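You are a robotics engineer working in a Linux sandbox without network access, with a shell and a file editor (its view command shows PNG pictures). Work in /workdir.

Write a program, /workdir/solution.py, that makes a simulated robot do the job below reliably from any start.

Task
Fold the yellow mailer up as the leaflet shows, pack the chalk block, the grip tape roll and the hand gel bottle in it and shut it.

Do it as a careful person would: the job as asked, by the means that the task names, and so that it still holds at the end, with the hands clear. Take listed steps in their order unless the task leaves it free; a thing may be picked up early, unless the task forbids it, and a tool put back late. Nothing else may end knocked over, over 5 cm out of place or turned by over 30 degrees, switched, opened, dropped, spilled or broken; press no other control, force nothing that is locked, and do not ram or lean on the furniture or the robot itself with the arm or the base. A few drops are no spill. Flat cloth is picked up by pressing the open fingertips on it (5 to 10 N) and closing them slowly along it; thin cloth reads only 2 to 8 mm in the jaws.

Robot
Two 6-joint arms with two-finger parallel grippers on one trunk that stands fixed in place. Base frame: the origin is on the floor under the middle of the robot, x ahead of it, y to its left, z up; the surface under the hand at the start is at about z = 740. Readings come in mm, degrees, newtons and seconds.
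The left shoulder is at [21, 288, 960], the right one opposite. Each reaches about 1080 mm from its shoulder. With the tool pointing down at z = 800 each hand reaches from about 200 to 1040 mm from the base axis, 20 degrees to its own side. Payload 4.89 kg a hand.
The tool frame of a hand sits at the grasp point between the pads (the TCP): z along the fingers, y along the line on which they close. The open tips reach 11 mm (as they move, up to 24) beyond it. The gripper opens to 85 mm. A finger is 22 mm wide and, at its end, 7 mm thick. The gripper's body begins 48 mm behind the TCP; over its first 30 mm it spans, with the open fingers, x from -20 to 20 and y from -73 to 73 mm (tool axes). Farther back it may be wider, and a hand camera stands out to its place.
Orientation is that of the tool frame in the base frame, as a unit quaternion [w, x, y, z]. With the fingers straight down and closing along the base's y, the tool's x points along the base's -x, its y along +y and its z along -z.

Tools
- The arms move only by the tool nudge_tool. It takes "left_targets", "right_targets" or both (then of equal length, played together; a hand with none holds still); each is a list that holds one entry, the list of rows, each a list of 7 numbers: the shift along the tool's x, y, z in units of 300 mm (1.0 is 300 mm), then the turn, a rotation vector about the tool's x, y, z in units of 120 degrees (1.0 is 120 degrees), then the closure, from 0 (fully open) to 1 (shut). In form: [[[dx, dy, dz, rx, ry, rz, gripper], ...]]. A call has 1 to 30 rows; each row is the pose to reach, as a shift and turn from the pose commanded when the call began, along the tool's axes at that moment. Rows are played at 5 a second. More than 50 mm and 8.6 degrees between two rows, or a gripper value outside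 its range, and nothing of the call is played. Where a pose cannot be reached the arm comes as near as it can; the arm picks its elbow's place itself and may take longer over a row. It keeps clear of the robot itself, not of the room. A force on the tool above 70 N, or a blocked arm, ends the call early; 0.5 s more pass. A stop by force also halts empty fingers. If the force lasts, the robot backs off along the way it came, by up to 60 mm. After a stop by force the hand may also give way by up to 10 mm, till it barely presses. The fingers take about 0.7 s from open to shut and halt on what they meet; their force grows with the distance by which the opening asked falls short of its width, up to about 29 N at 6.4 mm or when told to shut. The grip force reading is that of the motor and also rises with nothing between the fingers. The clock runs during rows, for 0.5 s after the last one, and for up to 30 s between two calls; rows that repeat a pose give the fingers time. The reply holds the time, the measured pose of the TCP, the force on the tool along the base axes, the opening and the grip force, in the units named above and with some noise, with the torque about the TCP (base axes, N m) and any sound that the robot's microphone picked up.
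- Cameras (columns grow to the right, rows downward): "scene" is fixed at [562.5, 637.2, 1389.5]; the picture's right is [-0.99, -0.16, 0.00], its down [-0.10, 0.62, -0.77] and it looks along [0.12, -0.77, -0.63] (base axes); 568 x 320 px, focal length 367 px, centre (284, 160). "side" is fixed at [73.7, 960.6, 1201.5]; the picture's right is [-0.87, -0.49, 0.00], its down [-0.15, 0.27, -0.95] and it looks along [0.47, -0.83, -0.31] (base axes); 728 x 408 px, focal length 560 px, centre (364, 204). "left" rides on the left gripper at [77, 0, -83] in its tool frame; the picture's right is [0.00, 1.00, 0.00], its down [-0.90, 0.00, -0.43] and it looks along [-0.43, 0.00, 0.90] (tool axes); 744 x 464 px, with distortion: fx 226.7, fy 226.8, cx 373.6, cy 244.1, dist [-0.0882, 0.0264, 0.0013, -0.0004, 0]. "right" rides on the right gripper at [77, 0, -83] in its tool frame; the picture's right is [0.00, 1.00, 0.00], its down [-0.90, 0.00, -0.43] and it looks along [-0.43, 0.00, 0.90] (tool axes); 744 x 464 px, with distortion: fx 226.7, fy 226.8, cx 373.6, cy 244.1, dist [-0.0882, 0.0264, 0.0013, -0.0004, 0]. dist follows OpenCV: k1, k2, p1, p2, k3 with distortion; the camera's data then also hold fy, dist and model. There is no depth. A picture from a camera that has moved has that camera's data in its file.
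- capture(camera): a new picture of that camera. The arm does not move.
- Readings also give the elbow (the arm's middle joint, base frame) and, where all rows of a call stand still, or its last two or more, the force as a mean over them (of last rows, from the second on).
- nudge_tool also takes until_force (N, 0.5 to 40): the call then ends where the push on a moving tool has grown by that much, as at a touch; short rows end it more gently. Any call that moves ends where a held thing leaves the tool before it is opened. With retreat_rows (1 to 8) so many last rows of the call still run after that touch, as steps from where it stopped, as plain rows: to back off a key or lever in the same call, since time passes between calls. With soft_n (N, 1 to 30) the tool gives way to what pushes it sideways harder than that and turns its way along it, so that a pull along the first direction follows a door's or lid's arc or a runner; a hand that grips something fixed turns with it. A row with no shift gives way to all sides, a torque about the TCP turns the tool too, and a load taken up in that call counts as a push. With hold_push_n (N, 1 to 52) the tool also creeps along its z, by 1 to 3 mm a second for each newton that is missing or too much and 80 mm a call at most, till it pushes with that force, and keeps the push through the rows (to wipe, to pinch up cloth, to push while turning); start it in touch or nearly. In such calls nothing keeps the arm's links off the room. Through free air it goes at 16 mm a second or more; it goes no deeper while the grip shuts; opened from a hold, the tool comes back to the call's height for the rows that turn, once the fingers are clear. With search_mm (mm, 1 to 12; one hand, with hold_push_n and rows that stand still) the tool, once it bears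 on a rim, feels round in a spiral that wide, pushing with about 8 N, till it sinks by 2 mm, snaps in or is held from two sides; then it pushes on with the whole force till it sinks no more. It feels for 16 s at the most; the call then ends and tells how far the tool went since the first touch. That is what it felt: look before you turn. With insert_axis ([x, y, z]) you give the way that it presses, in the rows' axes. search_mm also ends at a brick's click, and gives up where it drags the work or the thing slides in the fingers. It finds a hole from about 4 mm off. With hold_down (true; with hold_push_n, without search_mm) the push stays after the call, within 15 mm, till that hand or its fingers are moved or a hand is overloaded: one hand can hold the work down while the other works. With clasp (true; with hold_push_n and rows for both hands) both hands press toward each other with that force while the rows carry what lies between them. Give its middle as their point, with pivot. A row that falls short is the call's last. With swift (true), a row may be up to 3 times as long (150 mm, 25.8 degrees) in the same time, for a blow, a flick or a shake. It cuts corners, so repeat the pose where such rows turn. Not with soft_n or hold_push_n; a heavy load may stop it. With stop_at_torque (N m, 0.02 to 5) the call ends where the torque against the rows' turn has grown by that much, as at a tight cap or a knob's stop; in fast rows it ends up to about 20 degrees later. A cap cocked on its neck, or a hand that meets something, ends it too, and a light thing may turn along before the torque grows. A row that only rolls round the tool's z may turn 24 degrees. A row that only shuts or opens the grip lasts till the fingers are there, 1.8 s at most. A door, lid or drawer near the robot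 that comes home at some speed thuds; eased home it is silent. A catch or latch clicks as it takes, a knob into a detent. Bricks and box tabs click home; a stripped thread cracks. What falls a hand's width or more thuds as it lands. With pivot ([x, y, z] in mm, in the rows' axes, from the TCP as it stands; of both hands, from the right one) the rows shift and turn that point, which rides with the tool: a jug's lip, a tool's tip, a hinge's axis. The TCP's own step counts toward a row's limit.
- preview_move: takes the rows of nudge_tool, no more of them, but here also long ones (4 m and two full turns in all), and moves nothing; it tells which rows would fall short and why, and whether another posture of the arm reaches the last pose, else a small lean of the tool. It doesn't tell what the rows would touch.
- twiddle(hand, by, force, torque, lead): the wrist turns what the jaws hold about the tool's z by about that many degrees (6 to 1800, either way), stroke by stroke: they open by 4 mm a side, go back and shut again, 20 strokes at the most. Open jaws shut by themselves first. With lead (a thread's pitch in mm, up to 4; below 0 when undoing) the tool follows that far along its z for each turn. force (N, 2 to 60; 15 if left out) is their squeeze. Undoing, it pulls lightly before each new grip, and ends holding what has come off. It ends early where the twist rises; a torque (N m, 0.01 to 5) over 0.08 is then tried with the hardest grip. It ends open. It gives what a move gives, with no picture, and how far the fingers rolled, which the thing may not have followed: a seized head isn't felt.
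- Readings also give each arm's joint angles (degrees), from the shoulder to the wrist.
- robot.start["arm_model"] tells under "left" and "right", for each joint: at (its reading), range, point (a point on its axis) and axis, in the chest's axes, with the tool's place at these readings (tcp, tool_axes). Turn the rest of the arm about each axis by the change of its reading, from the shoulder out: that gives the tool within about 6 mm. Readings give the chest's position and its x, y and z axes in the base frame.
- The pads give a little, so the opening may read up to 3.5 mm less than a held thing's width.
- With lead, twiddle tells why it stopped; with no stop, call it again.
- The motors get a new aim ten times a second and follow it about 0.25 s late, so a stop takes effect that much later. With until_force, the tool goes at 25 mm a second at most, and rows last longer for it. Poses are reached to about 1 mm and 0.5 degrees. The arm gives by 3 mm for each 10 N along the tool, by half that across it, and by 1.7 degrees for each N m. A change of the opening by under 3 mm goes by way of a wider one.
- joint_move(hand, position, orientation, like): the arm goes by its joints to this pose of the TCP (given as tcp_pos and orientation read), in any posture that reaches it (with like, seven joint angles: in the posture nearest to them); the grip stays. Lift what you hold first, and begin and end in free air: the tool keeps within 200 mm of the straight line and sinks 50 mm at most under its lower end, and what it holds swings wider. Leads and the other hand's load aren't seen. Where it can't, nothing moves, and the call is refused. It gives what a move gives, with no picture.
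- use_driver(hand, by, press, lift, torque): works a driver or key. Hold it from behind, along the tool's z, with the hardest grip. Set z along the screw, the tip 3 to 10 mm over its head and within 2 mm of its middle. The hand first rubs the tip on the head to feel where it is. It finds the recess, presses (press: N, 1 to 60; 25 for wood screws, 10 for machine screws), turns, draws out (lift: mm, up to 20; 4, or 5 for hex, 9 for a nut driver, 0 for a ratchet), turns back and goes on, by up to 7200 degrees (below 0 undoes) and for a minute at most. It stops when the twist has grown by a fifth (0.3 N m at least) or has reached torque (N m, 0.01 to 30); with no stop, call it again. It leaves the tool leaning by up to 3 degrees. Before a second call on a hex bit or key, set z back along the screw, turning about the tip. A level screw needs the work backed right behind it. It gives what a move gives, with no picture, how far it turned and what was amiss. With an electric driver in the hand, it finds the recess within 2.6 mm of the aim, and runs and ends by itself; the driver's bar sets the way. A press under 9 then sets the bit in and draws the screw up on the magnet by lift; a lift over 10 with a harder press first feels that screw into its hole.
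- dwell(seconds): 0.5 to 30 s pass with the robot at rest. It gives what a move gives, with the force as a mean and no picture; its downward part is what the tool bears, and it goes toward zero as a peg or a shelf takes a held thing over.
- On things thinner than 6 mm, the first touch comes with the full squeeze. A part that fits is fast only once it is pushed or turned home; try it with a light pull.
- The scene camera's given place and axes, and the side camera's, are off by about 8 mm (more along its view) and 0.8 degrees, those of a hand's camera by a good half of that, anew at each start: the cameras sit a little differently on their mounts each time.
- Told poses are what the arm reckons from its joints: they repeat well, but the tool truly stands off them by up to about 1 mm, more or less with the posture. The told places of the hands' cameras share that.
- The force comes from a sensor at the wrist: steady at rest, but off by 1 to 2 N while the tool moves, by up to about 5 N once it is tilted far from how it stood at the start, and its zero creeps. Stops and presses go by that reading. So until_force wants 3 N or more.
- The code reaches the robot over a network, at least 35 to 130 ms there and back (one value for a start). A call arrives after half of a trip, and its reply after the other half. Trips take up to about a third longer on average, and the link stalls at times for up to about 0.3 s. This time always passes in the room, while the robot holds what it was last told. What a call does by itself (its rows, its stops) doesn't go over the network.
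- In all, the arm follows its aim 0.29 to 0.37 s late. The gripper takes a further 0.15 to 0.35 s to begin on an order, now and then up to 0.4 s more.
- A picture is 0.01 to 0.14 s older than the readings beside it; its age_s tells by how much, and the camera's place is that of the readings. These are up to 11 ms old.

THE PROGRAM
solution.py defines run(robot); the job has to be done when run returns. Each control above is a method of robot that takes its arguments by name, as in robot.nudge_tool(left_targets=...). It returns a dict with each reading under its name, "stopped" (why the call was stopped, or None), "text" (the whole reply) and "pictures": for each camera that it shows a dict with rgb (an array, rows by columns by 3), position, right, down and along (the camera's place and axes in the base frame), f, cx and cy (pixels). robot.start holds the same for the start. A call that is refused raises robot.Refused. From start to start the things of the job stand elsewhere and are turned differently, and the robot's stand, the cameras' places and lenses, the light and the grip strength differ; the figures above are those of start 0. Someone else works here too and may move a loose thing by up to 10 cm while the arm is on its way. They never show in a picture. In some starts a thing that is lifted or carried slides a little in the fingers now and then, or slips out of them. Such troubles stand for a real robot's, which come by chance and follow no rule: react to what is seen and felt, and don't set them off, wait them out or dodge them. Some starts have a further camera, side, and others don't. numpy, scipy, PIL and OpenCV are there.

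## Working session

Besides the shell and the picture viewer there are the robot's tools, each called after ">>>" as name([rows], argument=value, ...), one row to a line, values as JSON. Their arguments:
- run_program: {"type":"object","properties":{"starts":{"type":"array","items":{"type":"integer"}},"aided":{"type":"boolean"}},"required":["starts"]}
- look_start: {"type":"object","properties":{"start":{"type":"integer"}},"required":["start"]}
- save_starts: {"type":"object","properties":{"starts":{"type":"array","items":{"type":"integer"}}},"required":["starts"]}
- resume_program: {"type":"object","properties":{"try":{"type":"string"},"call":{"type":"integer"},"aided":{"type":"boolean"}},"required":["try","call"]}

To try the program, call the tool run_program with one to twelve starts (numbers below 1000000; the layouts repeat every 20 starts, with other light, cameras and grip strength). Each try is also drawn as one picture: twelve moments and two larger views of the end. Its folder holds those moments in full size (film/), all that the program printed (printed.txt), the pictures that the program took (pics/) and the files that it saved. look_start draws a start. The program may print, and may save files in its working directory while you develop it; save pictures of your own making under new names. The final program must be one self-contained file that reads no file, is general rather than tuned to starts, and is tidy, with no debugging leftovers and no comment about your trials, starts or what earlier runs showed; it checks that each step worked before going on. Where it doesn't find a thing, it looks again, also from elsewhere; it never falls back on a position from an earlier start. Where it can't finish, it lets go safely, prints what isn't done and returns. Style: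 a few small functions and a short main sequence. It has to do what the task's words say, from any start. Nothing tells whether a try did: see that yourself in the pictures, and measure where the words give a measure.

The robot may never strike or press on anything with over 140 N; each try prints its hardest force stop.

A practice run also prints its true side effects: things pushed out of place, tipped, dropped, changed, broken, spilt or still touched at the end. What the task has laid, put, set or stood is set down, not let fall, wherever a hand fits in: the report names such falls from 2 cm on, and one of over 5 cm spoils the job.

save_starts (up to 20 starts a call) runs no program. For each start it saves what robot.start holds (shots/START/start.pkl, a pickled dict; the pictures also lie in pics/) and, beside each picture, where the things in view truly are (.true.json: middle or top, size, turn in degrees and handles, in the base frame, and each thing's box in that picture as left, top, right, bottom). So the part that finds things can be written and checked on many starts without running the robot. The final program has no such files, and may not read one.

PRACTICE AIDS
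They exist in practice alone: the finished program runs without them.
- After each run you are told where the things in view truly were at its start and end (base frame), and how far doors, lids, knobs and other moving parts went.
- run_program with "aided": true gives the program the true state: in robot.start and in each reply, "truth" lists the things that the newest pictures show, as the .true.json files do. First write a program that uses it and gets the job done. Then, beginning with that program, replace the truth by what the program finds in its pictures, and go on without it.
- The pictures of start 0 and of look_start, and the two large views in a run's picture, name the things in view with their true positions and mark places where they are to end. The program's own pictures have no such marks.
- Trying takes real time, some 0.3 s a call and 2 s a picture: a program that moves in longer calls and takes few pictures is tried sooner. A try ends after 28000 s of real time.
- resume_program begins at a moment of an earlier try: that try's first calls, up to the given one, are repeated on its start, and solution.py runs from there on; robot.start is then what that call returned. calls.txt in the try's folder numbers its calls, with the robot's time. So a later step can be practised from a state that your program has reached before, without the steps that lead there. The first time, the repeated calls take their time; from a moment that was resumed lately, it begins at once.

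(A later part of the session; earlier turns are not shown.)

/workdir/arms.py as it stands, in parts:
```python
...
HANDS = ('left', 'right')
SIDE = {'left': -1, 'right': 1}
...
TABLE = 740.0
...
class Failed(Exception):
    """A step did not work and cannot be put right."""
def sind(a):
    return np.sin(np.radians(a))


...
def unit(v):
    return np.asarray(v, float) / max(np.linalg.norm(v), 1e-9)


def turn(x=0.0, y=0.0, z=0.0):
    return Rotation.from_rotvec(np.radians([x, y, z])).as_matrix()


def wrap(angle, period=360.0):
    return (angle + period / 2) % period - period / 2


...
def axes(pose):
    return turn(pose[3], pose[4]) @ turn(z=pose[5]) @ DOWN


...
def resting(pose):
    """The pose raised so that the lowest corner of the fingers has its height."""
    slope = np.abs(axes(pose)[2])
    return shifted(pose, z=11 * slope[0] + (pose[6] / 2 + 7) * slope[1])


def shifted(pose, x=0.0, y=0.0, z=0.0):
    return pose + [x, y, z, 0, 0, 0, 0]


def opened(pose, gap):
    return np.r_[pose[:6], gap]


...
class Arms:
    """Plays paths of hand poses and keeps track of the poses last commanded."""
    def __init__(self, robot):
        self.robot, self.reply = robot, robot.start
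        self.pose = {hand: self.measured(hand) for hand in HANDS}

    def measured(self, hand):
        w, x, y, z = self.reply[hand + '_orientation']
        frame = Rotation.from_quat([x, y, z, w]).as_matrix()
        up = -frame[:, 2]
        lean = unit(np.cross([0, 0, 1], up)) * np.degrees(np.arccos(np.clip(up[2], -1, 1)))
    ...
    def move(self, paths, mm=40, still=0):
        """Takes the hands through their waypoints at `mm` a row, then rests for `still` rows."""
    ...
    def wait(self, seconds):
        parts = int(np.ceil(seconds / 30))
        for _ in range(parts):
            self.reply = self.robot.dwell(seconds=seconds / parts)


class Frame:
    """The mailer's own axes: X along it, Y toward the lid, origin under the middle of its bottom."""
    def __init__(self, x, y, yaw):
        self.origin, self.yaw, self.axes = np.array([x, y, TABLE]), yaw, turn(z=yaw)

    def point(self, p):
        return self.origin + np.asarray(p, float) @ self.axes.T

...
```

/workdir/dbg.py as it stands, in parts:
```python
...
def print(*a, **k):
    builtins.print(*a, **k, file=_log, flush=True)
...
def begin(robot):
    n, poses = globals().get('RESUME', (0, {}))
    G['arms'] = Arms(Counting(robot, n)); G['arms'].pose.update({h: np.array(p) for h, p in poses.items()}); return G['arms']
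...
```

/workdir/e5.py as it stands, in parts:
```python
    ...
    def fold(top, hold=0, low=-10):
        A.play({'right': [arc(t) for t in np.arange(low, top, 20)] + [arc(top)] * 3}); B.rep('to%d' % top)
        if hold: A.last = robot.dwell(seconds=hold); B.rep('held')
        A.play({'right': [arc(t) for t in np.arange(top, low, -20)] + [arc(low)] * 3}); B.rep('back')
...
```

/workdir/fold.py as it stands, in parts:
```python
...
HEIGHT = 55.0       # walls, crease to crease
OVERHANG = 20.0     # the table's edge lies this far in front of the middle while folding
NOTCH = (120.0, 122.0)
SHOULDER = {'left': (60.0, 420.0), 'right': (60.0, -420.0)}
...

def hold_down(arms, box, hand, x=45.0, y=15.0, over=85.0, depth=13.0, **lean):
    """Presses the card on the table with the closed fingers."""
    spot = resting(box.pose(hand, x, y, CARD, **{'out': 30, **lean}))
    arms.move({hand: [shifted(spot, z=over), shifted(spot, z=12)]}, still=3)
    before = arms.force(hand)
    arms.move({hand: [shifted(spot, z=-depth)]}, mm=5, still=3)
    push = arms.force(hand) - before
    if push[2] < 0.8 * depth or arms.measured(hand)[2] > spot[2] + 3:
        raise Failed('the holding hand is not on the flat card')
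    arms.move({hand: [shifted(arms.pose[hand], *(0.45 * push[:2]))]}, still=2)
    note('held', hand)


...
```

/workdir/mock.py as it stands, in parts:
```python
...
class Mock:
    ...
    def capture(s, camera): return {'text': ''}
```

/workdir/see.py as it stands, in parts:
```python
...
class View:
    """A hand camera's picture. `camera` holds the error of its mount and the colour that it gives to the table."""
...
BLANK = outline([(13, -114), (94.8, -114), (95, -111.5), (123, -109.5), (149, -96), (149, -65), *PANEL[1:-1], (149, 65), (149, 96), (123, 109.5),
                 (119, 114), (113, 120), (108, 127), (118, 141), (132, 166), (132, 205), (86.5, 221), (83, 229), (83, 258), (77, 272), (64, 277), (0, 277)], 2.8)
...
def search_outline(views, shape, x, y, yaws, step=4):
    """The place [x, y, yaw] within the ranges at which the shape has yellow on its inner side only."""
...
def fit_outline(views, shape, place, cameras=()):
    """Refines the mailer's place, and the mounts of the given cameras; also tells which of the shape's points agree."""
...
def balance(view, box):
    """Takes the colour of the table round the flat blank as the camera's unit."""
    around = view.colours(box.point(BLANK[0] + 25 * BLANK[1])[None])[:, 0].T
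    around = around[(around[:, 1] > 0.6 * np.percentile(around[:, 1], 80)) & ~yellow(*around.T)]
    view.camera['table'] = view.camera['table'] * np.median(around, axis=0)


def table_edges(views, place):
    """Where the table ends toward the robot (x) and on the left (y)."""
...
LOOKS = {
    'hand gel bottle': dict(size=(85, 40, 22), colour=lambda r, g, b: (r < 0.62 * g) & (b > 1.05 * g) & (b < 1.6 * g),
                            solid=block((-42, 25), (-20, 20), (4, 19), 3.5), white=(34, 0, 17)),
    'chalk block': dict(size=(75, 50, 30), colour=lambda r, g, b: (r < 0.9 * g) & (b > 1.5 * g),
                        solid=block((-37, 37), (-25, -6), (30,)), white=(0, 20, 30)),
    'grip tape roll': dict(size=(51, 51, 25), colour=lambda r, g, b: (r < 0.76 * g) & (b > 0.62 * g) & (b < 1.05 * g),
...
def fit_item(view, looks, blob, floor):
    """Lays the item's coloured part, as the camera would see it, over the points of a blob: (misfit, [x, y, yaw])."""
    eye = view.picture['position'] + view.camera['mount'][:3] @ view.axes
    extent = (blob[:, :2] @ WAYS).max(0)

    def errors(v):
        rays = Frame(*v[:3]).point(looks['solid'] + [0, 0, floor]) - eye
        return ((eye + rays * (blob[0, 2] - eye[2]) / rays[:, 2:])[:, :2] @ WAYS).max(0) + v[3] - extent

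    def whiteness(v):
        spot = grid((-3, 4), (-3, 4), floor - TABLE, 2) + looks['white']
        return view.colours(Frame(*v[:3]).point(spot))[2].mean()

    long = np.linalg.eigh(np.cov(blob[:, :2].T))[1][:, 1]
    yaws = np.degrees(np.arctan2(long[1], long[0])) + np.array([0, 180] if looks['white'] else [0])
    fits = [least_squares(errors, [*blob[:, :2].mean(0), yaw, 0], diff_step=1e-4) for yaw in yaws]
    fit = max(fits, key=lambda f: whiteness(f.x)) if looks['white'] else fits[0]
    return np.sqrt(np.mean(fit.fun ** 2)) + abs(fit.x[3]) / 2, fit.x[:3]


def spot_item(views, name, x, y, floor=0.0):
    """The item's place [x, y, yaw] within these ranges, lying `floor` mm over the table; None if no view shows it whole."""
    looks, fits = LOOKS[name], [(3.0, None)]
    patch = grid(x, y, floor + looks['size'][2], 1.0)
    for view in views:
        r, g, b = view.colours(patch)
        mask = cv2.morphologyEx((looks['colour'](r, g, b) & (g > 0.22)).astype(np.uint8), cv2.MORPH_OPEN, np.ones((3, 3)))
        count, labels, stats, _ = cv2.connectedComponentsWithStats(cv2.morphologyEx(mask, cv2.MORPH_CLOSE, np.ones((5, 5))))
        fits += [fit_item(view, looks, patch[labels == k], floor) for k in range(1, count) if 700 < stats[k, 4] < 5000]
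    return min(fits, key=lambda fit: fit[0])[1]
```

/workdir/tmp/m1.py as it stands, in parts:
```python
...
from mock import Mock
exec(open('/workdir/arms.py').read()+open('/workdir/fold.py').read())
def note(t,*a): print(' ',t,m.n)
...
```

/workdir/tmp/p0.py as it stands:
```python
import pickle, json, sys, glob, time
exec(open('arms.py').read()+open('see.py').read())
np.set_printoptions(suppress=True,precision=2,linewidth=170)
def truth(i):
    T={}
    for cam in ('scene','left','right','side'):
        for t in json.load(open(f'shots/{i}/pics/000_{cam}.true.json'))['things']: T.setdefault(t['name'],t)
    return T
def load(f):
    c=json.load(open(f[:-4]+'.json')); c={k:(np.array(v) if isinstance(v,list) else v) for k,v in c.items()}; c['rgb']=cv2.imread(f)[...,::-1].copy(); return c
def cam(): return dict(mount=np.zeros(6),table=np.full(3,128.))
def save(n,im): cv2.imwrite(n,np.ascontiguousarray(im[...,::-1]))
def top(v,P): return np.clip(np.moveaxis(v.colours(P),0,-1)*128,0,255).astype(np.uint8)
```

```bash
cd /workdir; python3 - <<'E'
s=open('see.py').read()
s=s.replace('''    return np.sqrt(np.mean(fit.fun ** 2)) + abs(fit.x[3]) / 2, fit.x[:3]
''','''    misfit = np.sqrt(np.mean(fit.fun ** 2)) + abs(fit.x[3]) / 2
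    slant = np.linalg.norm(fit.x[:2] - eye[:2]) / (eye[2] - TABLE)
    return (misfit + 2 * slant if misfit < 3 else np.inf), fit.x[:3]
''').replace("LOOKS[name], [(3.0, None)]","LOOKS[name], [(np.inf, None)]")
open('see.py','w').write(s)
s=open('arms.py').read()
s=s.replace('''        self.pose = {hand: self.measured(hand) for hand in HANDS}
''','''        self.pose = {hand: self.measured(hand) for hand in HANDS}
        self.camera = {hand: dict(mount=np.zeros(6), table=np.full(3, 128.0)) for hand in HANDS}

    def look(self, *hands):
        return [View(self.robot.capture(camera=hand)['pictures'][hand], self.camera[hand]) for hand in hands]
''')
s=s.replace("self.origin, self.yaw, self.axes = np.array([x, y, TABLE]), yaw, turn(z=yaw)","self.place, self.origin, self.yaw, self.axes = np.array([x, y, yaw]), np.array([x, y, TABLE]), yaw, turn(z=yaw)")
open('arms.py','w').write(s)
s=open('fold.py').read()
a=s.index("NOTCH = "); b=s.index('def hold_down')
open('fold.py','w').write(s[:a]+'\n\n'+s[b:])
E
cat > place.py <<'E'


# ---------------------------------------------------------------- finding and placing the blank
OVERHANG = 20.0             # while folding, the table's edge lies this far in front of the mailer's middle
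MIDDLE = (0.0, 50.0, 0.0)   # of the flat blank
NOTCH = (120.0, 122.0)      # between a back ear and a wing
SHOULDER = {'left': (60.0, 420.0), 'right': (60.0, -420.0)}


def upright(hand, x, y, z, roll=0.0, gap=85.0):
    """The fingers down at that point, the wrist leaning toward the shoulder as far as it must to reach it."""
    away = np.array([x, y]) - SHOULDER[hand]
    lean = np.degrees(np.arcsin(np.clip((np.linalg.norm(away) - 885) / 266, 0, 0.7))) * unit(away)
    return np.r_[x, y, TABLE + z, lean[1], -lean[0], roll, gap]


def find_blank(arms, calibrate=False):
    for x in (None, 620, 780, 500):
        if x:
            arms.move({hand: [lifted(arms.pose[hand], 200), upright(hand, x, 80 - 170 * SIDE[hand], 290)] for hand in HANDS}, still=2)
        views = arms.look(*HANDS)
        rough = search_outline(views, BLANK, (380, 1000), (-250, 450), range(-180, 180, 3))
        place, agreed = fit_outline(views, BLANK, rough, list(arms.camera.values()) * calibrate)
        if len(agreed) > 0.7 * len(BLANK[0]):
            return place
    raise Failed('the flat mailer was not found')


def survey(arms):
    """Calibrates the hand cameras on the flat blank; gives its place and the table's front and left edge."""
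    for _ in range(3):
        place, views = find_blank(arms, calibrate=True), []
        x, y, _ = Frame(*place).point(MIDDLE)
        for ahead, aside, z, roll in ((0, 130, 230, 90), (60, 110, 130, 35), (10, 130, 150, -15)):
            arms.move({hand: [upright(hand, x + ahead, y - SIDE[hand] * aside, z, SIDE[hand] * roll)] for hand in HANDS}, still=2)
            views += arms.look(*HANDS)
        for view in views[:2]:
            balance(view, Frame(*place))
        place, agreed = fit_outline(views, BLANK, place, list(arms.camera.values()))
        print('calibrated', place.round(1), len(agreed), {h: c['mount'].round(1) for h, c in arms.camera.items()})
        if len(agreed) > 0.7 * len(views) * len(BLANK[0]):
            return place, table_edges(views, place)
    raise Failed('the cameras do not agree on the flat mailer')


def distance(points, name, place):
    """How far points on the table are from an item."""
    local = np.abs(Frame(*place).local(points)[..., :2])
    length, width, _ = LOOKS[name]['size']
    if length == width:
        return np.linalg.norm(local, axis=-1) - width / 2
    return np.linalg.norm(np.maximum(local - [length / 2, width / 2], 0), axis=-1)


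def places_along(route, step):
    places = [route[0]]
    for goal in route[1:]:
        change = goal - places[-1]
        n = int(np.ceil((np.hypot(*change[:2]) + 3 * abs(change[2])) / step))
        places += list(np.linspace(places[-1], goal, n + 1)[1:])
    return np.array(places)


def swept(route):
    return np.array([Frame(*place).point(BLANK[0, ::2]) for place in places_along(route, 25)])


def plan_slide(place, goal, items, edges):
    """The shortest way for the blank to the goal that keeps it off the items and the fingers on the table."""
    def cost(route):
        points = swept(route)
        notches = np.array([Frame(*p).point([(s * NOTCH[0], NOTCH[1], 0) for s in (-1, 1)]) for p in places_along(route, 25)])
        margins = [distance(points, name, at).min(1) - 25 for name, at in items.items()]
        margins += [edges[1] + 45 - points[..., 1].max(1), edges[0] + 440 - points[..., 0].max(1),
                    edges[1] - 25 - notches[..., 1].max(1), notches[..., 0].min(1) - edges[0] - 25]
        return 25 * len(points) + sum(max(0, min(m[0], 0) - m.min()) ** 2 * 3 for m in margins)

    def through(x, y, part):
        yaw = place[2] + part * (goal[2] - place[2])
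        return np.r_[([x, y, 0] - turn(z=yaw) @ MIDDLE)[:2], yaw]

    place = np.r_[place[:2], goal[2] + wrap(place[2] - goal[2])]
    routes = [[place, goal]] + [[place, through(edges[0] + x, edges[1] - y, a), through(edges[0] + x, edges[1] - y, b), goal]
                                for x in range(80, 290, 30) for y in range(170, 270, 20) for a, b in ((0, 0), (0, 1), (0.3, 0.7), (1, 1))]
    return min(routes, key=cost)


def slide(arms, route):
    """Cages the blank with a fingertip in each notch and slides it along the route, as far as the wrists can turn with it."""
    places = places_along(route, 6.5)
    if abs(places[-1, 2] - places[0, 2]) > 100:
        places = places[np.abs(places[:, 2] - places[-1, 2]) > 85]
    middle = places[[0, -1], 2].mean()
    flip, spin = (1 if sind(middle) < 0 else -1), wrap(middle + 90, 180) - middle

    def finger(hand, place, spread, z):
        x, y, _ = Frame(*place).point([flip * SIDE[hand] * (NOTCH[0] + spread), NOTCH[1] + spread / 4, 0])
        pose = upright(hand, x, y, z, place[2] + spin, 0)
        frame = axes(pose)
        corner = sum(size * np.tanh(frame[2, k] * 10) * frame[:, k] for k, size in ((0, 11), (1, 7)))
        return resting(shifted(pose, corner[0], corner[1]))

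    def both(keys, **options):
        arms.move({hand: [finger(hand, *key) for key in keys] for hand in HANDS}, **options)

    first, last = places[0], places[-1]
    both([(first, 14, 110), (first, 14, 110), (first, 14, 25), (first, 14, 10), (first, 14, 5)], still=2)
    seen, agreed = fit_outline(arms.look(*HANDS), BLANK, first)
    print('at the notches', (seen - first).round(1), len(agreed))
    if len(agreed) < 100 or np.abs(seen - first).max() > 6:
        return both([(first, 14, 150)], still=2)
    both([(first, 14, -0.5)] * 2 + [(first, 7, -0.5)] + [(place, 0, -0.5) for place in places], mm=45, still=1)
    both([(last, 4, -0.5), (last, 6, 8), (last, 8, 150)], mm=30, still=2)


def place_blank(arms, goal, items, edges):
    """Brings the flat blank to the table's edge, where fingers can get under it."""
    for _ in range(7):
        place = find_blank(arms)
        note('blank %s' % place.round(1))
        if (np.abs(place - goal) < [3, 8, 1.5]).all():
            return Frame(*place)
        route = plan_slide(place, goal, items, edges)
        print('route', np.round(route), {name: distance(swept(route), name, at).min().round() for name, at in items.items()})
        slide(arms, route)
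    raise Failed('the flat mailer could not be slid to the edge of the table')


def find_item(arms, name, edges, views=()):
    """Looks for an item in these views and then from more places over the table."""
    x, y = (edges[0] - 20, edges[0] + 520), (edges[1] - 760, edges[1])
    place = spot_item(views, name, x, y)
    for ahead, aside, roll in ((250, 520, 0), (330, 600, 40), (150, 450, -30), (330, 400, 0), (200, 250, 0)):
        if place is None:
            arms.move({'right': [lifted(arms.pose['right'], 240), upright('right', edges[0] + ahead, edges[1] - aside, 240, roll)]}, still=2)
            views[:] = arms.look('right')
            place = spot_item(views, name, x, y)
    if place is None:
        raise Failed(f'the {name} was not found')
    return place
E
python3 - <<'E'
s=open('/workdir/arms.py').read()
s=s.replace('''def opened(pose, gap):''','''def lifted(pose, height):
    """The pose at least that high over the table."""
    return shifted(pose, z=max(0.0, TABLE + height - pose[2]))


def opened(pose, gap):''')
open('/workdir/arms.py','w').write(s)
s=open('/workdir/fold.py').read()
s=s.replace("OVERHANG = 20.0     # the table's edge lies this far in front of the middle while folding\n","")
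open('/workdir/fold.py','w').write(s)
E
cat > e11.py <<'E'


def run(robot):
    arms = begin(robot)
    try:
        place, edges = survey(arms); arms.wait(.5)
        note('survey %s %s' % (place.round(1), np.round(edges, 1)))
        views = []
        items = {name: find_item(arms, name, edges, views) for name in LOOKS}
        arms.wait(.5); T = truth(arms.reply)
        for n, p in items.items(): print(n, p.round(1), T.get(n, {}).get('centre'), T.get(n, {}).get('yaw'))
        box = place_blank(arms, np.array([edges[0] + OVERHANG, edges[1] - 210, -90]), items, edges)
        arms.wait(.5); note('placed %s' % box.place.round(1))
    except Failed as e:
        print('FAILED', e); note('failed', 'left', 'right')
E
echo "arms.py see.py place.py fold.py sides.py pack.py lid.py" > parts.txt; cat mk.sh res.sh mock.py tmp/m1.py
```

```text
#!/bin/bash
cat "$@" > /workdir/solution.py
#!/bin/bash
# res.sh TRY CALL exp.py : build solution.py for a resume
cd /workdir
python3 -c "
import pickle,glob
s=pickle.load(open(glob.glob('runs/$1*/state.pkl')[0],'rb')); print('RESUME =',($2,s[$2]))" > tmp/resume.py
./mk.sh $(cat parts.txt) dbg.py tmp/resume.py $3
"""offline robot: records rows, checks IK and hand-hand distance"""
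import sys, numpy as np, pickle
from geo import *
class Mock:
    class Refused(Exception): pass
    def __init__(s, start=18, every=3):
        s.start = dict(pickle.load(open(f'/workdir/shots/{start}/start.pkl', 'rb'))); s.st = dict(s.start); s.n = 0; s.every = every
        s.p = {}; s.R = {}; s.q = {}; s.g = {}; s.rows = []
        for h in ('left', 'right'):
            w, x, y, z = s.st[h + '_orientation']; s.p[h] = np.array(s.st[h + '_tcp_pos']); s.R[h] = Rot.from_quat([x, y, z, w]).as_matrix(); s.q[h] = np.array(s.st[h + '_joint angles']); s.g[h] = 0
    def nudge_tool(s, **kw):
        s.n += 1; T = {h: kw[h + '_targets'][0] for h in ('left', 'right') if h + '_targets' in kw}
        p0 = dict(s.p); R0 = dict(s.R); N = len(list(T.values())[0]); worst = {}
        for i in range(N):
            for h, rows in T.items():
                r = np.array(rows[i]); p = p0[h] + R0[h] @ r[:3] * 300; R = R0[h] @ Rot.from_rotvec(np.radians(r[3:6] * 120)).as_matrix()
                if np.linalg.norm(p - s.p[h]) > 50 or np.degrees(Rot.from_matrix(s.R[h].T @ R).magnitude()) > 8.6: print('#%d row %d too long' % (s.n, i), np.linalg.norm(p - s.p[h]))
                s.p[h], s.R[h], s.g[h] = p, R, r[6]
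            if i % s.every == 0 or i == N - 1:
                pts = {}
                for h in ('left', 'right'):
                    if h in T:
                        s.q[h], e = ik(h, s.p[h], s.R[h], s.q[h])
                        if e > 1: worst[h] = max(worst.get(h, (0,)), (round(e), i, tuple(s.q[h].round())))
                    pts[h] = place((s.p[h], s.R[h], s.g[h])); pts[h].update(armpts(h, s.q[h]))
                d = cKDTree(np.vstack(list(pts['left'].values()))[::3]).query(np.vstack(list(pts['right'].values()))[::3])[0].min()
                if d < 35: worst['hands'] = min(worst.get('hands', (99,)), (round(d), i))
                for h in T:
                    w = s.p[h] - 242 * s.R[h][:, 2]
                    if np.hypot(*w[:2]) < 230 or s.q[h][3] > 150: worst[h + ' near'] = (w.round().tolist(), round(s.q[h][3]))
        if worst: print('#%d' % s.n, worst)
        s.st['t'] += N / 5 + 0.7
        for h in ('left', 'right'):
            x, y, z, w = Rot.from_matrix(s.R[h]).as_quat(); s.st.update({h + '_tcp_pos': s.p[h].tolist(), h + '_orientation': [w, x, y, z], h + '_grip_width': 85 * (1 - s.g[h])})
            s.st[h + '_wrist_force'] = [0, 0, 3. * max(0, 752 - (s.p[h] + 23.8 * s.R[h][:, 2])[2])]
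        s.st['text'] = ''; return dict(s.st)
    def dwell(s, seconds): s.st['t'] += seconds; return dict(s.st)
    def capture(s, camera): return {'text': ''}
import sys; sys.path.insert(0,'/workdir')
from mock import Mock
exec(open('/workdir/arms.py').read()+open('/workdir/fold.py').read())
def note(t,*a): print(' ',t,m.n)
for edge,y,first in ((437,56,(629,56,-95)),(385,14,(550,14,-75)),(390,160,(560,189,-112)),(590,30,(732,28,-78)),(535,230,(773,244,-67))):
    print('==',edge,y); m=Mock(); arms=Arms(m); box=Frame(edge+20,y,-90)
    slide(arms,[first,(edge+20,y,-90)]); lift_lid(arms,box); fold_back_wall(arms,box); fold_front_wall(arms,box); print(m.st['t'])
```

```bash
cd /workdir; cat > tmp/m2.py <<'E'
import sys; sys.path.insert(0,'/workdir')
from mock import Mock
exec(open('tmp/p0.py').read()+open('place.py').read())
E=[385,585,435,485,485,535,535,535,435,535,385,435,585,535,385,535,435,585,435,485]
Lf=[247,347,397,397,347,447,397,447,397,297,447,297,397,297,297,247,297,297,247,397]
def note(*a): pass
Arms.look=lambda s,*h: None
fit_outline=lambda v,s,p,c=(): (p,[0]*999)
if __name__=='__main__':
  for i in map(int,sys.argv[1:]):
    T=truth(i); P=lambda n: np.array([*T[n]['centre'][:2],T[n]['yaw']]); items={n:P(n) for n in LOOKS}; place=P('yellow mailer'); goal=np.array([E[i]+20,Lf[i]-210,-90.])
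    m=Mock(i,every=5); arms=Arms(m); t=time.time(); x,y,_=Frame(*place).point(MIDDLE)
    for ahead, aside, z, roll in ((0, 130, 230, 90), (60, 110, 130, 35), (10, 130, 150, -15)):
        arms.move({hand: [upright(hand, x + ahead, y - SIDE[hand] * aside, z, SIDE[hand] * roll)] for hand in HANDS}, still=2)
    for k in range(3):
        t=time.time(); route=plan_slide(place,goal,items,(E[i],Lf[i])); t=time.time()-t; S=swept(route)
        print(i,np.round(route).astype(int).tolist(),[int(distance(S,n,at).min()) for n,at in items.items()],int(S[...,0].max()-E[i]),int(S[...,1].max()-Lf[i]),round(t,1))
        slide(arms,route); pl=places_along(route,6.5)
        if abs(pl[-1,2]-pl[0,2])<=100: break
        place=pl[np.abs(pl[:,2]-pl[-1,2])>85][-1]
    print('   t',round(m.st['t']))
E
(python3 tmp/m2.py 0 1 2 3 4 5 6 7 8 9 > tmp/a.txt 2>&1 & python3 tmp/m2.py 10 11 12 13 14 15 16 17 18 19 > tmp/b.txt 2>&1; wait); cat tmp/a.txt tmp/b.txt
```

```text
0 [[641, -12, 57], [475, 17, -90], [475, 17, -90], [405, 37, -90]] [70, 2, 24] 435 38 0.2
at the notches [0. 0. 0.] 999
0 [[572, 0, -4], [405, 37, -90]] [91, 34, 37] 404 41 0.1
#8 {'hands': (1, 10)}
at the notches [0. 0. 0.] 999
   t 52
1 [[758, 118, -58], [605, 137, -90]] [77, 154, 26] 443 4 0.1
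at the notches [0. 0. 0.] 999
   t 25
2 [[547, 188, -98], [455, 187, -90]] [123, 152, 53] 394 9 0.1
at the notches [0. 0. 0.] 999
   t 20
3 [[790, 155, 63], [515, 167, -90], [515, 167, -90], [505, 187, -90]] [15, 109, 66] 459 47 0.2
at the notches [0. 0. 0.] 999
#7 {'hands': (28, 8)}
3 [[668, 160, -5], [621, 157, -5], [621, 157, -5], [505, 187, -90]] [43, 124, 121] 400 47 0.1
#8 {'hands': (0, 10)}
at the notches [0. 0. 0.] 999
   t 54
4 [[629, 134, -81], [516, 149, -81], [516, 149, -81], [505, 137, -90]] [122, 88, 29] 426 20 0.1
at the notches [0. 0. 0.] 999
   t 21
5 [[736, 240, -84], [555, 237, -90]] [38, 65, 120] 482 10 0.1
at the notches [0. 0. 0.] 999
   t 23
6 [[828, 114, 48], [802, 134, 48], [802, 134, 48], [555, 187, -90]] [103, 21, 103] 473 44 0.2
at the notches [0. 0. 0.] 999
#7 {'hands': (31, 5)}
6 [[709, 154, -4], [655, 187, -90], [655, 187, -90], [555, 187, -90]] [122, 22, 140] 414 44 0.1
#8 {'hands': (0, 10)}
at the notches [0. 0. 0.] 999
   t 53
7 [[773, 244, -67], [555, 237, -90]] [63, 86, 160] 518 13 0.1
at the notches [0. 0. 0.] 999
   t 26
8 [[533, 141, -99], [455, 187, -90]] [64, 107, 39] 381 4 0.1
at the notches [0. 0. 0.] 999
   t 20
9 [[668, 82, -118], [555, 87, -90]] [59, 38, 127] 408 6 0.1
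at the notches [0. 0. 0.] 999
   t 23
10 [[560, 189, -112], [405, 237, -90]] [81, 17, 62] 455 4 0.1
at the notches [0. 0. 0.] 999
   t 24
11 [[618, 84, -75], [455, 87, -90]] [91, 34, 50] 466 6 0.1
at the notches [0. 0. 0.] 999
   t 23
12 [[762, 132, -75], [605, 187, -90]] [116, 0, 87] 460 4 0.1
at the notches [0. 0. 0.] 999
   t 24
13 [[727, 62, -74], [555, 87, -90]] [21, 122, 150] 475 4 0.1
at the notches [0. 0. 0.] 999
   t 24
14 [[550, 14, -75], [477, 74, -75], [477, 74, -75], [405, 87, -90]] [54, 29, 36] 448 4 0.1
at the notches [0. 0. 0.] 999
   t 24
15 [[646, -13, -73], [555, 37, -90]] [29, 183, 136] 394 4 0.1
at the notches [0. 0. 0.] 999
   t 21
16 [[622, 41, -72], [527, 112, -72], [527, 112, -72], [455, 87, -90]] [38, 23, 114] 470 32 0.1
at the notches [0. 0. 0.] 999
   t 25
17 [[732, 28, -78], [605, 87, -90]] [51, 55, 47] 430 4 0.1
at the notches [0. 0. 0.] 999
   t 22
18 [[629, 56, -95], [455, 37, -90]] [41, 89, 30] 475 26 0.1
at the notches [0. 0. 0.] 999
   t 23
19 [[686, 163, -105], [505, 187, -90]] [79, 121, 134] 484 4 0.1
at the notches [0. 0. 0.] 999
   t 24
```

```bash
cd /workdir; python3 - <<'E'
s=open('place.py').read()
s=s.replace("return 25 * len(points) + sum(max(0, min(m[0], 0) - m.min()) ** 2 * 3 for m in margins)","return 25 * len(points) + 0.1 * np.sum(np.maximum(-np.array(margins), 0) ** 3)")
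s=s.replace('''        return both([(first, 14, 150)], still=2)
''','''        return both([(first, 14, 60)])
''').replace("both([(last, 4, -0.5), (last, 6, 8), (last, 8, 150)], mm=30, still=2)","both([(last, 4, -0.5), (last, 6, 8), (last, 8, 60)], mm=30)")
s=s.replace("both([(first, 14, 110), (first, 14, 110), (first, 14, 25)","both([(first, 14, 80), (first, 14, 25)")
s=s.replace('''        slide(arms, route)
    raise''','''        x, y, _ = Frame(*slide(arms, route)).point(MIDDLE)
        arms.move({hand: [upright(hand, x, y - 150 * SIDE[hand], 170, gap=0)] for hand in HANDS}, still=2)
    raise''')
s=s.replace('''        return both([(first, 14, 60)])
''','''        both([(first, 14, 60)])
        return first
''').replace('''(last, 8, 60)], mm=30)
''','''(last, 8, 60)], mm=30)
    return last
''').replace('as far as the wrists can turn with it."""','as far as the wrists can turn; gives the place reached."""')
open('place.py','w').write(s)
s=open('tmp/m2.py').read()
s=s.replace("[int(distance(S,n,at).min()) for n,at in items.items()]","[(int(distance(S[0],n,at).min()),int(distance(S,n,at).min())) for n,at in items.items()], 'finger',int(min(distance(Frame(*place).point([(134,126,0),(-134,126,0)]),n,at).min() for n,at in items.items()))")
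s=s.replace("slide(arms,route); pl","x,y,_=Frame(*slide(arms,route)).point(MIDDLE); arms.move({hand: [upright(hand, x, y - 150 * SIDE[hand], 170, gap=0)] for hand in HANDS}, still=2); pl")
open('tmp/m2.py','w').write(s)
E
(python3 tmp/m2.py 0 1 2 3 4 5 6 7 8 9 > tmp/a.txt 2>&1 & python3 tmp/m2.py 10 11 12 13 14 15 16 17 18 19 > tmp/b.txt 2>&1; wait); cat tmp/a.txt tmp/b.txt | grep -v "notches\|  t "
```

```text
0 [[641, -12, 57], [475, 37, -90], [475, 37, -90], [405, 37, -90]] [(70, 70), (2, 2), (63, 43)] finger 170 435 48 0.2
0 [[571, 9, -5], [405, 37, -90]] [(120, 97), (88, 38), (130, 40)] finger 334 403 48 0.1
1 [[758, 118, -58], [605, 137, -90]] [(77, 77), (154, 154), (70, 26)] finger 187 443 4 0.1
2 [[547, 188, -98], [455, 187, -90]] [(123, 123), (152, 152), (53, 53)] finger 61 394 9 0.1
3 [[790, 155, 63], [670, 159, 17], [620, 171, -44], [505, 187, -90]] [(22, 13), (167, 124), (66, 66)] finger 165 458 51 0.2
#7 {'hands': (34, 3)}
3 [[652, 163, -4], [621, 137, -4], [621, 137, -4], [505, 187, -90]] [(105, 34), (216, 119), (143, 110)] finger 354 384 47 0.1
4 [[629, 134, -81], [516, 149, -81], [516, 149, -81], [505, 137, -90]] [(122, 122), (88, 88), (29, 29)] finger 32 426 20 0.1
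5 [[736, 240, -84], [565, 252, -84], [565, 252, -84], [555, 237, -90]] [(38, 38), (87, 69), (120, 120)] finger 74 482 22 0.1
6 [[828, 114, 48], [742, 154, 48], [655, 187, -90], [555, 187, -90]] [(103, 102), (21, 18), (103, 103)] finger 155 473 55 0.2
6 [[709, 166, -4], [671, 157, -4], [671, 157, -4], [555, 187, -90]] [(215, 125), (113, 22), (209, 164)] finger 361 391 50 0.1
7 [[773, 244, -67], [599, 257, -67], [599, 257, -67], [555, 237, -90]] [(63, 63), (146, 99), (160, 160)] finger 188 518 25 0.1
8 [[533, 141, -99], [455, 187, -90]] [(64, 64), (107, 107), (39, 39)] finger 36 381 4 0.1
9 [[668, 82, -118], [555, 87, -90]] [(59, 59), (45, 38), (127, 127)] finger 141 408 6 0.1
10 [[560, 189, -112], [419, 236, -112], [419, 236, -112], [405, 237, -90]] [(81, 81), (17, 17), (62, 62)] finger 64 455 8 0.1
11 [[618, 84, -75], [497, 114, -75], [497, 114, -75], [455, 87, -90]] [(91, 91), (66, 46), (50, 50)] finger 119 466 35 0.1
12 [[762, 132, -75], [676, 138, -80], [675, 143, -86], [605, 187, -90]] [(116, 116), (0, 0), (87, 87)] finger 25 460 4 0.1
13 [[727, 62, -74], [657, 73, -74], [657, 73, -74], [555, 87, -90]] [(21, 21), (122, 122), (150, 150)] finger 156 475 4 0.1
14 [[550, 14, -75], [477, 74, -75], [477, 74, -75], [405, 87, -90]] [(54, 54), (40, 29), (36, 36)] finger 60 448 4 0.1
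15 [[646, -13, -73], [555, 37, -90]] [(29, 29), (183, 183), (136, 136)] finger 82 394 4 0.1
16 [[622, 41, -72], [527, 112, -72], [527, 112, -72], [455, 87, -90]] [(38, 38), (23, 23), (114, 114)] finger 195 470 32 0.1
17 [[732, 28, -78], [605, 87, -90]] [(51, 51), (55, 55), (47, 47)] finger 99 430 4 0.1
18 [[629, 56, -95], [555, 61, -95], [555, 61, -95], [455, 37, -90]] [(47, 44), (117, 90), (35, 34)] finger 54 475 31 0.1
19 [[686, 163, -105], [637, 160, -105], [637, 160, -105], [505, 187, -90]] [(79, 69), (125, 109), (134, 134)] finger 91 484 4 0.1
```

```bash
cd /workdir; ./mk.sh $(cat parts.txt) dbg.py e11.py
```

```text
(no output)
```

>>> run_program(starts=[0,12,3,10], aided=true)

```text
start 0: the program ran to its end; ended at 33 s after 33 calls; force stops 0; side effects: none; picture: runs/034_start0/film.png
truly, at the start (base frame, mm): yellow mailer middle [641.0, -12.0, 741.0], turned 57.0 degrees; chalk block middle [600.0, -236.0, 755.0], turned -159.0 degrees; yellow mailer inside top [638.0, -10.0, 743.0], turned 57.0 degrees; grip tape roll middle [454.0, -252.0, 752.0], turned 126.0 degrees; hand gel bottle middle [739.0, -265.0, 751.0], turned 152.0 degrees; vinyl hand weight middle [456.0, -490.0, 761.0], turned 0.0 degrees; vinyl hand weight middle [544.0, -490.0, 764.0], turned 0.0 degrees; yellow mailer right lid wing middle [553.0, 172.0, 741.0], turned to 0.0 degrees (shut 90.0, open 0.0); yellow mailer lid middle [496.0, 81.0, 741.0], turned to -0.0 degrees (shut 90.0, open 0.0); yellow mailer right back ear middle [634.0, 136.0, 741.0], turned to 0.0 degrees (shut 90.0, open 0.0); yellow mailer back wall middle [568.0, 35.0, 741.0], turned to -0.0 degrees (shut 90.0, open 0.0); yellow mailer tuck flap middle [428.0, 124.0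, 741.0], turned to -0.0 degrees (shut 90.0, open 0.0); vinyl hand weight middle [632.0, -490.0, 761.0], turned 0.0 degrees; yellow mailer right outer wall middle [709.0, 95.0, 741.0], turned to -0.0 degrees (shut 90.0, open 0.0); yellow mailer left lid wing middle [438.0, -9.0, 741.0], turned to 0.0 degrees (shut 90.0, open 0.0); yellow mailer right wall top middle [725.0, 121.0, 741.0], turned to 0.0 degrees (shut 90.0, open 0.0)
truly, at the end (base frame, mm): yellow mailer middle [641.0, -12.0, 741.0], turned 57.0 degrees; chalk block middle [600.0, -236.0, 755.0], turned -159.0 degrees; yellow mailer inside top [638.0, -10.0, 743.0], turned 57.0 degrees; grip tape roll middle [454.0, -252.0, 752.0], turned 126.0 degrees; hand gel bottle middle [739.0, -265.0, 751.0], turned 152.0 degrees; yellow mailer right back ear middle [634.0, 136.0, 741.0], turned to 0.0 degrees (shut 90.0, open 0.0); yellow mailer left outer wall middle [573.0, -118.0, 741.0], turned to -0.0 degrees (shut 90.0, open 0.0); yellow mailer left front ear middle [648.0, -159.0, 741.0], turned to -0.0 degrees (shut 90.0, open 0.0); yellow mailer left wall top middle [557.0, -144.0, 741.0], turned to 0.0 degrees (shut 90.0, open 0.0); yellow mailer right lid wing middle [553.0, 172.0, 741.0], turned to 0.0 degrees (shut 90.0, open 0.0); yellow mailer left inner wall middle [540.0, -170.0, 741.0], turned to 0.0 degrees (shut 90.0, open 0.0); yellow mailer right outer wall middle [709.0, 95.0, 741.0], turned to -0.0 degrees (shut 90.0, open 0.0); yellow mailer right wall top middle [725.0, 121.0, 741.0], turned to 0.0 degrees (shut 90.0, open 0.0); yellow mailer back wall middle [568.0, 35.0, 741.0], turned to -0.0 degrees (shut 90.0, open 0.0); yellow mailer front wall middle [714.0, -58.0, 741.0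], turned to 0.0 degrees (shut 90.0, open 0.0); yellow mailer left back ear middle [504.0, -68.0, 741.0], turned to 0.0 degrees (shut 90.0, open 0.0)
truly, parts that move: yellow mailer right lid wing turns from 90 (shut) to 0 (open) degrees: 0 at the start, 0 to 0 on the way, 0 at the end; yellow mailer lid turns from 90 (shut) to 0 (open) degrees: -0 at the start, -0 to -0 on the way, -0 at the end; yellow mailer right back ear turns from 90 (shut) to 0 (open) degrees: 0 at the start, 0 to 0 on the way, 0 at the end; yellow mailer back wall turns from 90 (shut) to 0 (open) degrees: -0 at the start, -0 to -0 on the way, -0 at the end; yellow mailer tuck flap turns from 90 (shut) to 0 (open) degrees: -0 at the start, -0 to -0 on the way, -0 at the end; yellow mailer right outer wall turns from 90 (shut) to 0 (open) degrees: -0 at the start, -0 to -0 on the way, -0 at the end; yellow mailer left lid wing turns from 90 (shut) to 0 (open) degrees: 0 at the start, 0 to 0 on the way, 0 at the end; yellow mailer right wall top turns from 90 (shut) to 0 (open) degrees: 0 at the start, 0 to 0 on the way, 0 at the end

start 12: the program ran to its end; ended at 33 s after 33 calls; force stops 0; side effects: none; picture: runs/034_start12/film.png
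truly, at the start (base frame, mm): yellow mailer middle [762.0, 132.0, 741.0], turned -75.0 degrees; chalk block middle [907.0, -31.0, 755.0], turned 33.0 degrees; yellow mailer inside top [766.0, 133.0, 743.0], turned -75.0 degrees; grip tape roll middle [799.0, -197.0, 752.0], turned 82.0 degrees; hand gel bottle middle [950.0, -199.0, 751.0], turned -48.0 degrees; yellow mailer left front ear middle [649.0, 227.0, 741.0], turned to -0.0 degrees (shut 90.0, open 0.0); yellow mailer front wall middle [679.0, 110.0, 741.0], turned to 0.0 degrees (shut 90.0, open 0.0); yellow mailer left outer wall middle [731.0, 254.0, 741.0], turned to -0.0 degrees (shut 90.0, open 0.0); yellow mailer left wall top middle [723.0, 283.0, 741.0], turned to 0.0 degrees (shut 90.0, open 0.0); vinyl hand weight middle [656.0, -340.0, 761.0], turned 0.0 degrees; yellow mailer left inner wall middle [715.0, 313.0, 741.0], turned to 0.0 degrees (shut 90.0, open 0.0); yellow mailer right front ear middle [710.0, -7.0, 741.0], turned to -0.0 degrees (shut 90.0, open 0.0); vinyl hand weight middle [744.0, -340.0, 764.0], turned 0.0 degrees; yellow mailer left back ear middle [814.0, 270.0, 741.0], turned to 0.0 degrees (shut 90.0, open 0.0); yellow mailer back wall middle [846.0, 153.0, 741.0], turned to -0.0 degrees (shut 90.0, open 0.0); yellow mailer right outer wall middle [794.0, 10.0, 741.0], turned to -0.0 degrees (shut 90.0, open 0.0)
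truly, at the end (base frame, mm): yellow mailer middle [762.0, 132.0, 741.0], turned -75.0 degrees; chalk block middle [907.0, -31.0, 755.0], turned 33.0 degrees; yellow mailer inside top [766.0, 133.0, 743.0], turned -75.0 degrees; grip tape roll middle [799.0, -197.0, 752.0], turned 82.0 degrees; hand gel bottle middle [950.0, -199.0, 751.0], turned -48.0 degrees; yellow mailer left back ear middle [814.0, 270.0, 741.0], turned to 0.0 degrees (shut 90.0, open 0.0); yellow mailer right outer wall middle [794.0, 10.0, 741.0], turned to -0.0 degrees (shut 90.0, open 0.0); yellow mailer right wall top middle [802.0, -20.0, 741.0], turned to 0.0 degrees (shut 90.0, open 0.0); yellow mailer right back ear middle [875.0, 36.0, 741.0], turned to 0.0 degrees (shut 90.0, open 0.0); yellow mailer right inner wall middle [809.0, -49.0, 741.0], turned to 0.0 degrees (shut 90.0, open 0.0); yellow mailer left lid wing middle [903.0, 279.0, 741.0], turned to 0.0 degrees (shut 90.0, open 0.0); yellow mailer left outer wall middle [731.0, 254.0, 741.0], turned to -0.0 degrees (shut 90.0, open 0.0); yellow mailer left wall top middle [723.0, 283.0, 741.0], turned to 0.0 degrees (shut 90.0, open 0.0); yellow mailer right front ear middle [710.0, -7.0, 741.0], turned to -0.0 degrees (shut 90.0, open 0.0); yellow mailer left inner wall middle [715.0, 313.0, 741.0], turned to 0.0 degrees (shut 90.0, open 0.0); yellow mailer back wall middle [846.0, 153.0, 741.0], turned to -0.0 degrees (shut 90.0, open 0.0)
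truly, parts that move: yellow mailer left front ear turns from 90 (shut) to 0 (open) degrees: -0 at the start, -0 to -0 on the way, -0 at the end; yellow mailer front wall turns from 90 (shut) to 0 (open) degrees: 0 at the start, 0 to 0 on the way, 0 at the end; yellow mailer left outer wall turns from 90 (shut) to 0 (open) degrees: -0 at the start, -0 to -0 on the way, -0 at the end; yellow mailer left wall top turns from 90 (shut) to 0 (open) degrees: 0 at the start, 0 to 0 on the way, 0 at the end; yellow mailer left inner wall turns from 90 (shut) to 0 (open) degrees: 0 at the start, 0 to 0 on the way, 0 at the end; yellow mailer right front ear turns from 90 (shut) to 0 (open) degrees: -0 at the start, -0 to -0 on the way, -0 at the end; yellow mailer left back ear turns from 90 (shut) to 0 (open) degrees: 0 at the start, 0 to 0 on the way, 0 at the end; yellow mailer back wall turns from 90 (shut) to 0 (open) degrees: -0 at the start, -0 to -0 on the way, -0 at the end

start 3: the program ran to its end; ended at 29 s after 33 calls; force stops 0; side effects: none; picture: runs/034_start3/film.png
truly, at the start (base frame, mm): yellow mailer middle [790.0, 155.0, 741.0], turned 63.0 degrees; chalk block middle [579.0, -207.0, 755.0], turned 131.0 degrees; yellow mailer inside top [786.0, 157.0, 743.0], turned 63.0 degrees; grip tape roll middle [814.0, -116.0, 752.0], turned -34.0 degrees; hand gel bottle middle [682.0, -106.0, 751.0], turned -77.0 degrees; yellow mailer right lid wing middle [684.0, 329.0, 741.0], turned to 0.0 degrees (shut 90.0, open 0.0); yellow mailer tuck flap middle [564.0, 270.0, 741.0], turned to -0.0 degrees (shut 90.0, open 0.0); yellow mailer lid middle [637.0, 233.0, 741.0], turned to -0.0 degrees (shut 90.0, open 0.0); vinyl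 hand weight middle [556.0, -340.0, 761.0], turned 0.0 degrees; yellow mailer right back ear middle [768.0, 302.0, 741.0], turned to 0.0 degrees (shut 90.0, open 0.0); vinyl hand weight middle [644.0, -340.0, 764.0], turned 0.0 degrees; yellow mailer back wall middle [712.0, 195.0, 741.0], turned to -0.0 degrees (shut 90.0, open 0.0); scrap tray middle [716.0, 515.0, 752.0], turned -90.0 degrees; yellow mailer left lid wing middle [587.0, 138.0, 741.0], turned to 0.0 degrees (shut 90.0, open 0.0); yellow mailer right outer wall middle [847.0, 268.0, 741.0], turned to -0.0 degrees (shut 90.0, open 0.0); yellow mailer left inner wall middle [705.0, -11.0, 741.0], turned to 0.0 degrees (shut 90.0, open 0.0)
truly, at the end (base frame, mm): yellow mailer middle [790.0, 155.0, 741.0], turned 63.0 degrees; chalk block middle [579.0, -207.0, 755.0], turned 131.0 degrees; yellow mailer inside top [786.0, 157.0, 743.0], turned 63.0 degrees; grip tape roll middle [814.0, -116.0, 752.0], turned -34.0 degrees; hand gel bottle middle [682.0, -106.0, 751.0], turned -77.0 degrees; yellow mailer right back ear middle [768.0, 302.0, 741.0], turned to 0.0 degrees (shut 90.0, open 0.0); yellow mailer left outer wall middle [733.0, 43.0, 741.0], turned to -0.0 degrees (shut 90.0, open 0.0); yellow mailer left wall top middle [719.0, 16.0, 741.0], turned to 0.0 degrees (shut 90.0, open 0.0); yellow mailer left front ear middle [811.0, 9.0, 741.0], turned to -0.0 degrees (shut 90.0, open 0.0); yellow mailer right lid wing middle [684.0, 329.0, 741.0], turned to 0.0 degrees (shut 90.0, open 0.0); yellow mailer left inner wall middle [705.0, -11.0, 741.0], turned to 0.0 degrees (shut 90.0, open 0.0); yellow mailer right outer wall middle [847.0, 268.0, 741.0], turned to -0.0 degrees (shut 90.0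, open 0.0); yellow mailer right wall top middle [861.0, 295.0, 741.0], turned to 0.0 degrees (shut 90.0, open 0.0); yellow mailer left back ear middle [659.0, 86.0, 741.0], turned to 0.0 degrees (shut 90.0, open 0.0); yellow mailer right inner wall middle [874.0, 322.0, 741.0], turned to 0.0 degrees (shut 90.0, open 0.0); yellow mailer back wall middle [712.0, 195.0, 741.0], turned to -0.0 degrees (shut 90.0, open 0.0)
truly, parts that move: yellow mailer right lid wing turns from 90 (shut) to 0 (open) degrees: 0 at the start, 0 to 0 on the way, 0 at the end; yellow mailer tuck flap turns from 90 (shut) to 0 (open) degrees: -0 at the start, -0 to -0 on the way, -0 at the end; yellow mailer lid turns from 90 (shut) to 0 (open) degrees: -0 at the start, -0 to -0 on the way, -0 at the end; yellow mailer right back ear turns from 90 (shut) to 0 (open) degrees: 0 at the start, 0 to 0 on the way, 0 at the end; yellow mailer back wall turns from 90 (shut) to 0 (open) degrees: -0 at the start, -0 to -0 on the way, -0 at the end; yellow mailer left lid wing turns from 90 (shut) to 0 (open) degrees: 0 at the start, 0 to 0 on the way, 0 at the end; yellow mailer right outer wall turns from 90 (shut) to 0 (open) degrees: -0 at the start, -0 to -0 on the way, -0 at the end; yellow mailer left inner wall turns from 90 (shut) to 0 (open) degrees: 0 at the start, 0 to 0 on the way, 0 at the end

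start 10: the program ran to its end; ended at 31 s after 33 calls; force stops 0; side effects: none; picture: runs/034_start10/film.png
truly, at the start (base frame, mm): yellow mailer middle [560.0, 189.0, 741.0], turned -112.0 degrees; chalk block middle [684.0, -58.0, 755.0], turned -162.0 degrees; yellow mailer inside top [564.0, 187.0, 743.0], turned -112.0 degrees; grip tape roll middle [811.0, -66.0, 752.0], turned -85.0 degrees; hand gel bottle middle [560.0, -152.0, 751.0], turned -52.0 degrees; vinyl hand weight middle [544.0, -290.0, 764.0], turned 0.0 degrees; yellow mailer left outer wall middle [607.0, 306.0, 741.0], turned to -0.0 degrees (shut 90.0, open 0.0); yellow mailer left wall top middle [618.0, 335.0, 741.0], turned to 0.0 degrees (shut 90.0, open 0.0); yellow mailer left inner wall middle [630.0, 363.0, 741.0], turned to 0.0 degrees (shut 90.0, open 0.0); vinyl hand weight middle [632.0, -290.0, 761.0], turned 0.0 degrees; vinyl hand weight middle [456.0, -290.0, 761.0], turned 0.0 degrees; yellow mailer left front ear middle [526.0, 333.0, 741.0], turned to -0.0 degrees (shut 90.0, open 0.0); yellow mailer left back ear middle [684.0, 270.0, 741.0], turned to 0.0 degrees (shut 90.0, open 0.0); yellow mailer right inner wall middle [491.0, 15.0, 741.0], turned to 0.0 degrees (shut 90.0, open 0.0); yellow mailer right wall top middle [502.0, 43.0, 741.0], turned to 0.0 degrees (shut 90.0, open 0.0); yellow mailer right back ear middle [595.0, 45.0, 741.0], turned to 0.0 degrees (shut 90.0, open 0.0)
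truly, at the end (base frame, mm): yellow mailer middle [560.0, 189.0, 741.0], turned -112.0 degrees; chalk block middle [684.0, -58.0, 755.0], turned -162.0 degrees; yellow mailer inside top [564.0, 187.0, 743.0], turned -112.0 degrees; grip tape roll middle [811.0, -66.0, 752.0], turned -85.0 degrees; hand gel bottle middle [560.0, -152.0, 751.0], turned -52.0 degrees; yellow mailer left outer wall middle [607.0, 306.0, 741.0], turned to -0.0 degrees (shut 90.0, open 0.0); yellow mailer right back ear middle [595.0, 45.0, 741.0], turned to 0.0 degrees (shut 90.0, open 0.0); yellow mailer left wall top middle [618.0, 335.0, 741.0], turned to 0.0 degrees (shut 90.0, open 0.0); yellow mailer left inner wall middle [630.0, 363.0, 741.0], turned to 0.0 degrees (shut 90.0, open 0.0); yellow mailer right lid wing middle [682.0, 25.0, 741.0], turned to 0.0 degrees (shut 90.0, open 0.0); yellow mailer left back ear middle [684.0, 270.0, 741.0], turned to 0.0 degrees (shut 90.0, open 0.0); yellow mailer left front ear middle [526.0, 333.0, 741.0], turned to -0.0 degrees (shut 90.0, open 0.0); yellow mailer right outer wall middle [514.0, 72.0, 741.0], turned to -0.0 degrees (shut 90.0, open 0.0); yellow mailer right wall top middle [502.0, 43.0, 741.0], turned to 0.0 degrees (shut 90.0, open 0.0); yellow mailer back wall middle [641.0, 157.0, 741.0], turned to -0.0 degrees (shut 90.0, open 0.0); yellow mailer right inner wall middle [491.0, 15.0, 741.0], turned to 0.0 degrees (shut 90.0, open 0.0)
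truly, parts that move: yellow mailer left outer wall turns from 90 (shut) to 0 (open) degrees: -0 at the start, -0 to -0 on the way, -0 at the end; yellow mailer left wall top turns from 90 (shut) to 0 (open) degrees: 0 at the start, 0 to 0 on the way, 0 at the end; yellow mailer left inner wall turns from 90 (shut) to 0 (open) degrees: 0 at the start, 0 to 0 on the way, 0 at the end; yellow mailer left front ear turns from 90 (shut) to 0 (open) degrees: -0 at the start, -0 to -0 on the way, -0 at the end; yellow mailer left back ear turns from 90 (shut) to 0 (open) degrees: 0 at the start, 0 to 0 on the way, 0 at the end; yellow mailer right inner wall turns from 90 (shut) to 0 (open) degrees: 0 at the start, 0 to 0 on the way, 0 at the end; yellow mailer right wall top turns from 90 (shut) to 0 (open) degrees: 0 at the start, 0 to 0 on the way, 0 at the end; yellow mailer right back ear turns from 90 (shut) to 0 (open) degrees: 0 at the start, 0 to 0 on the way, 0 at the end
```

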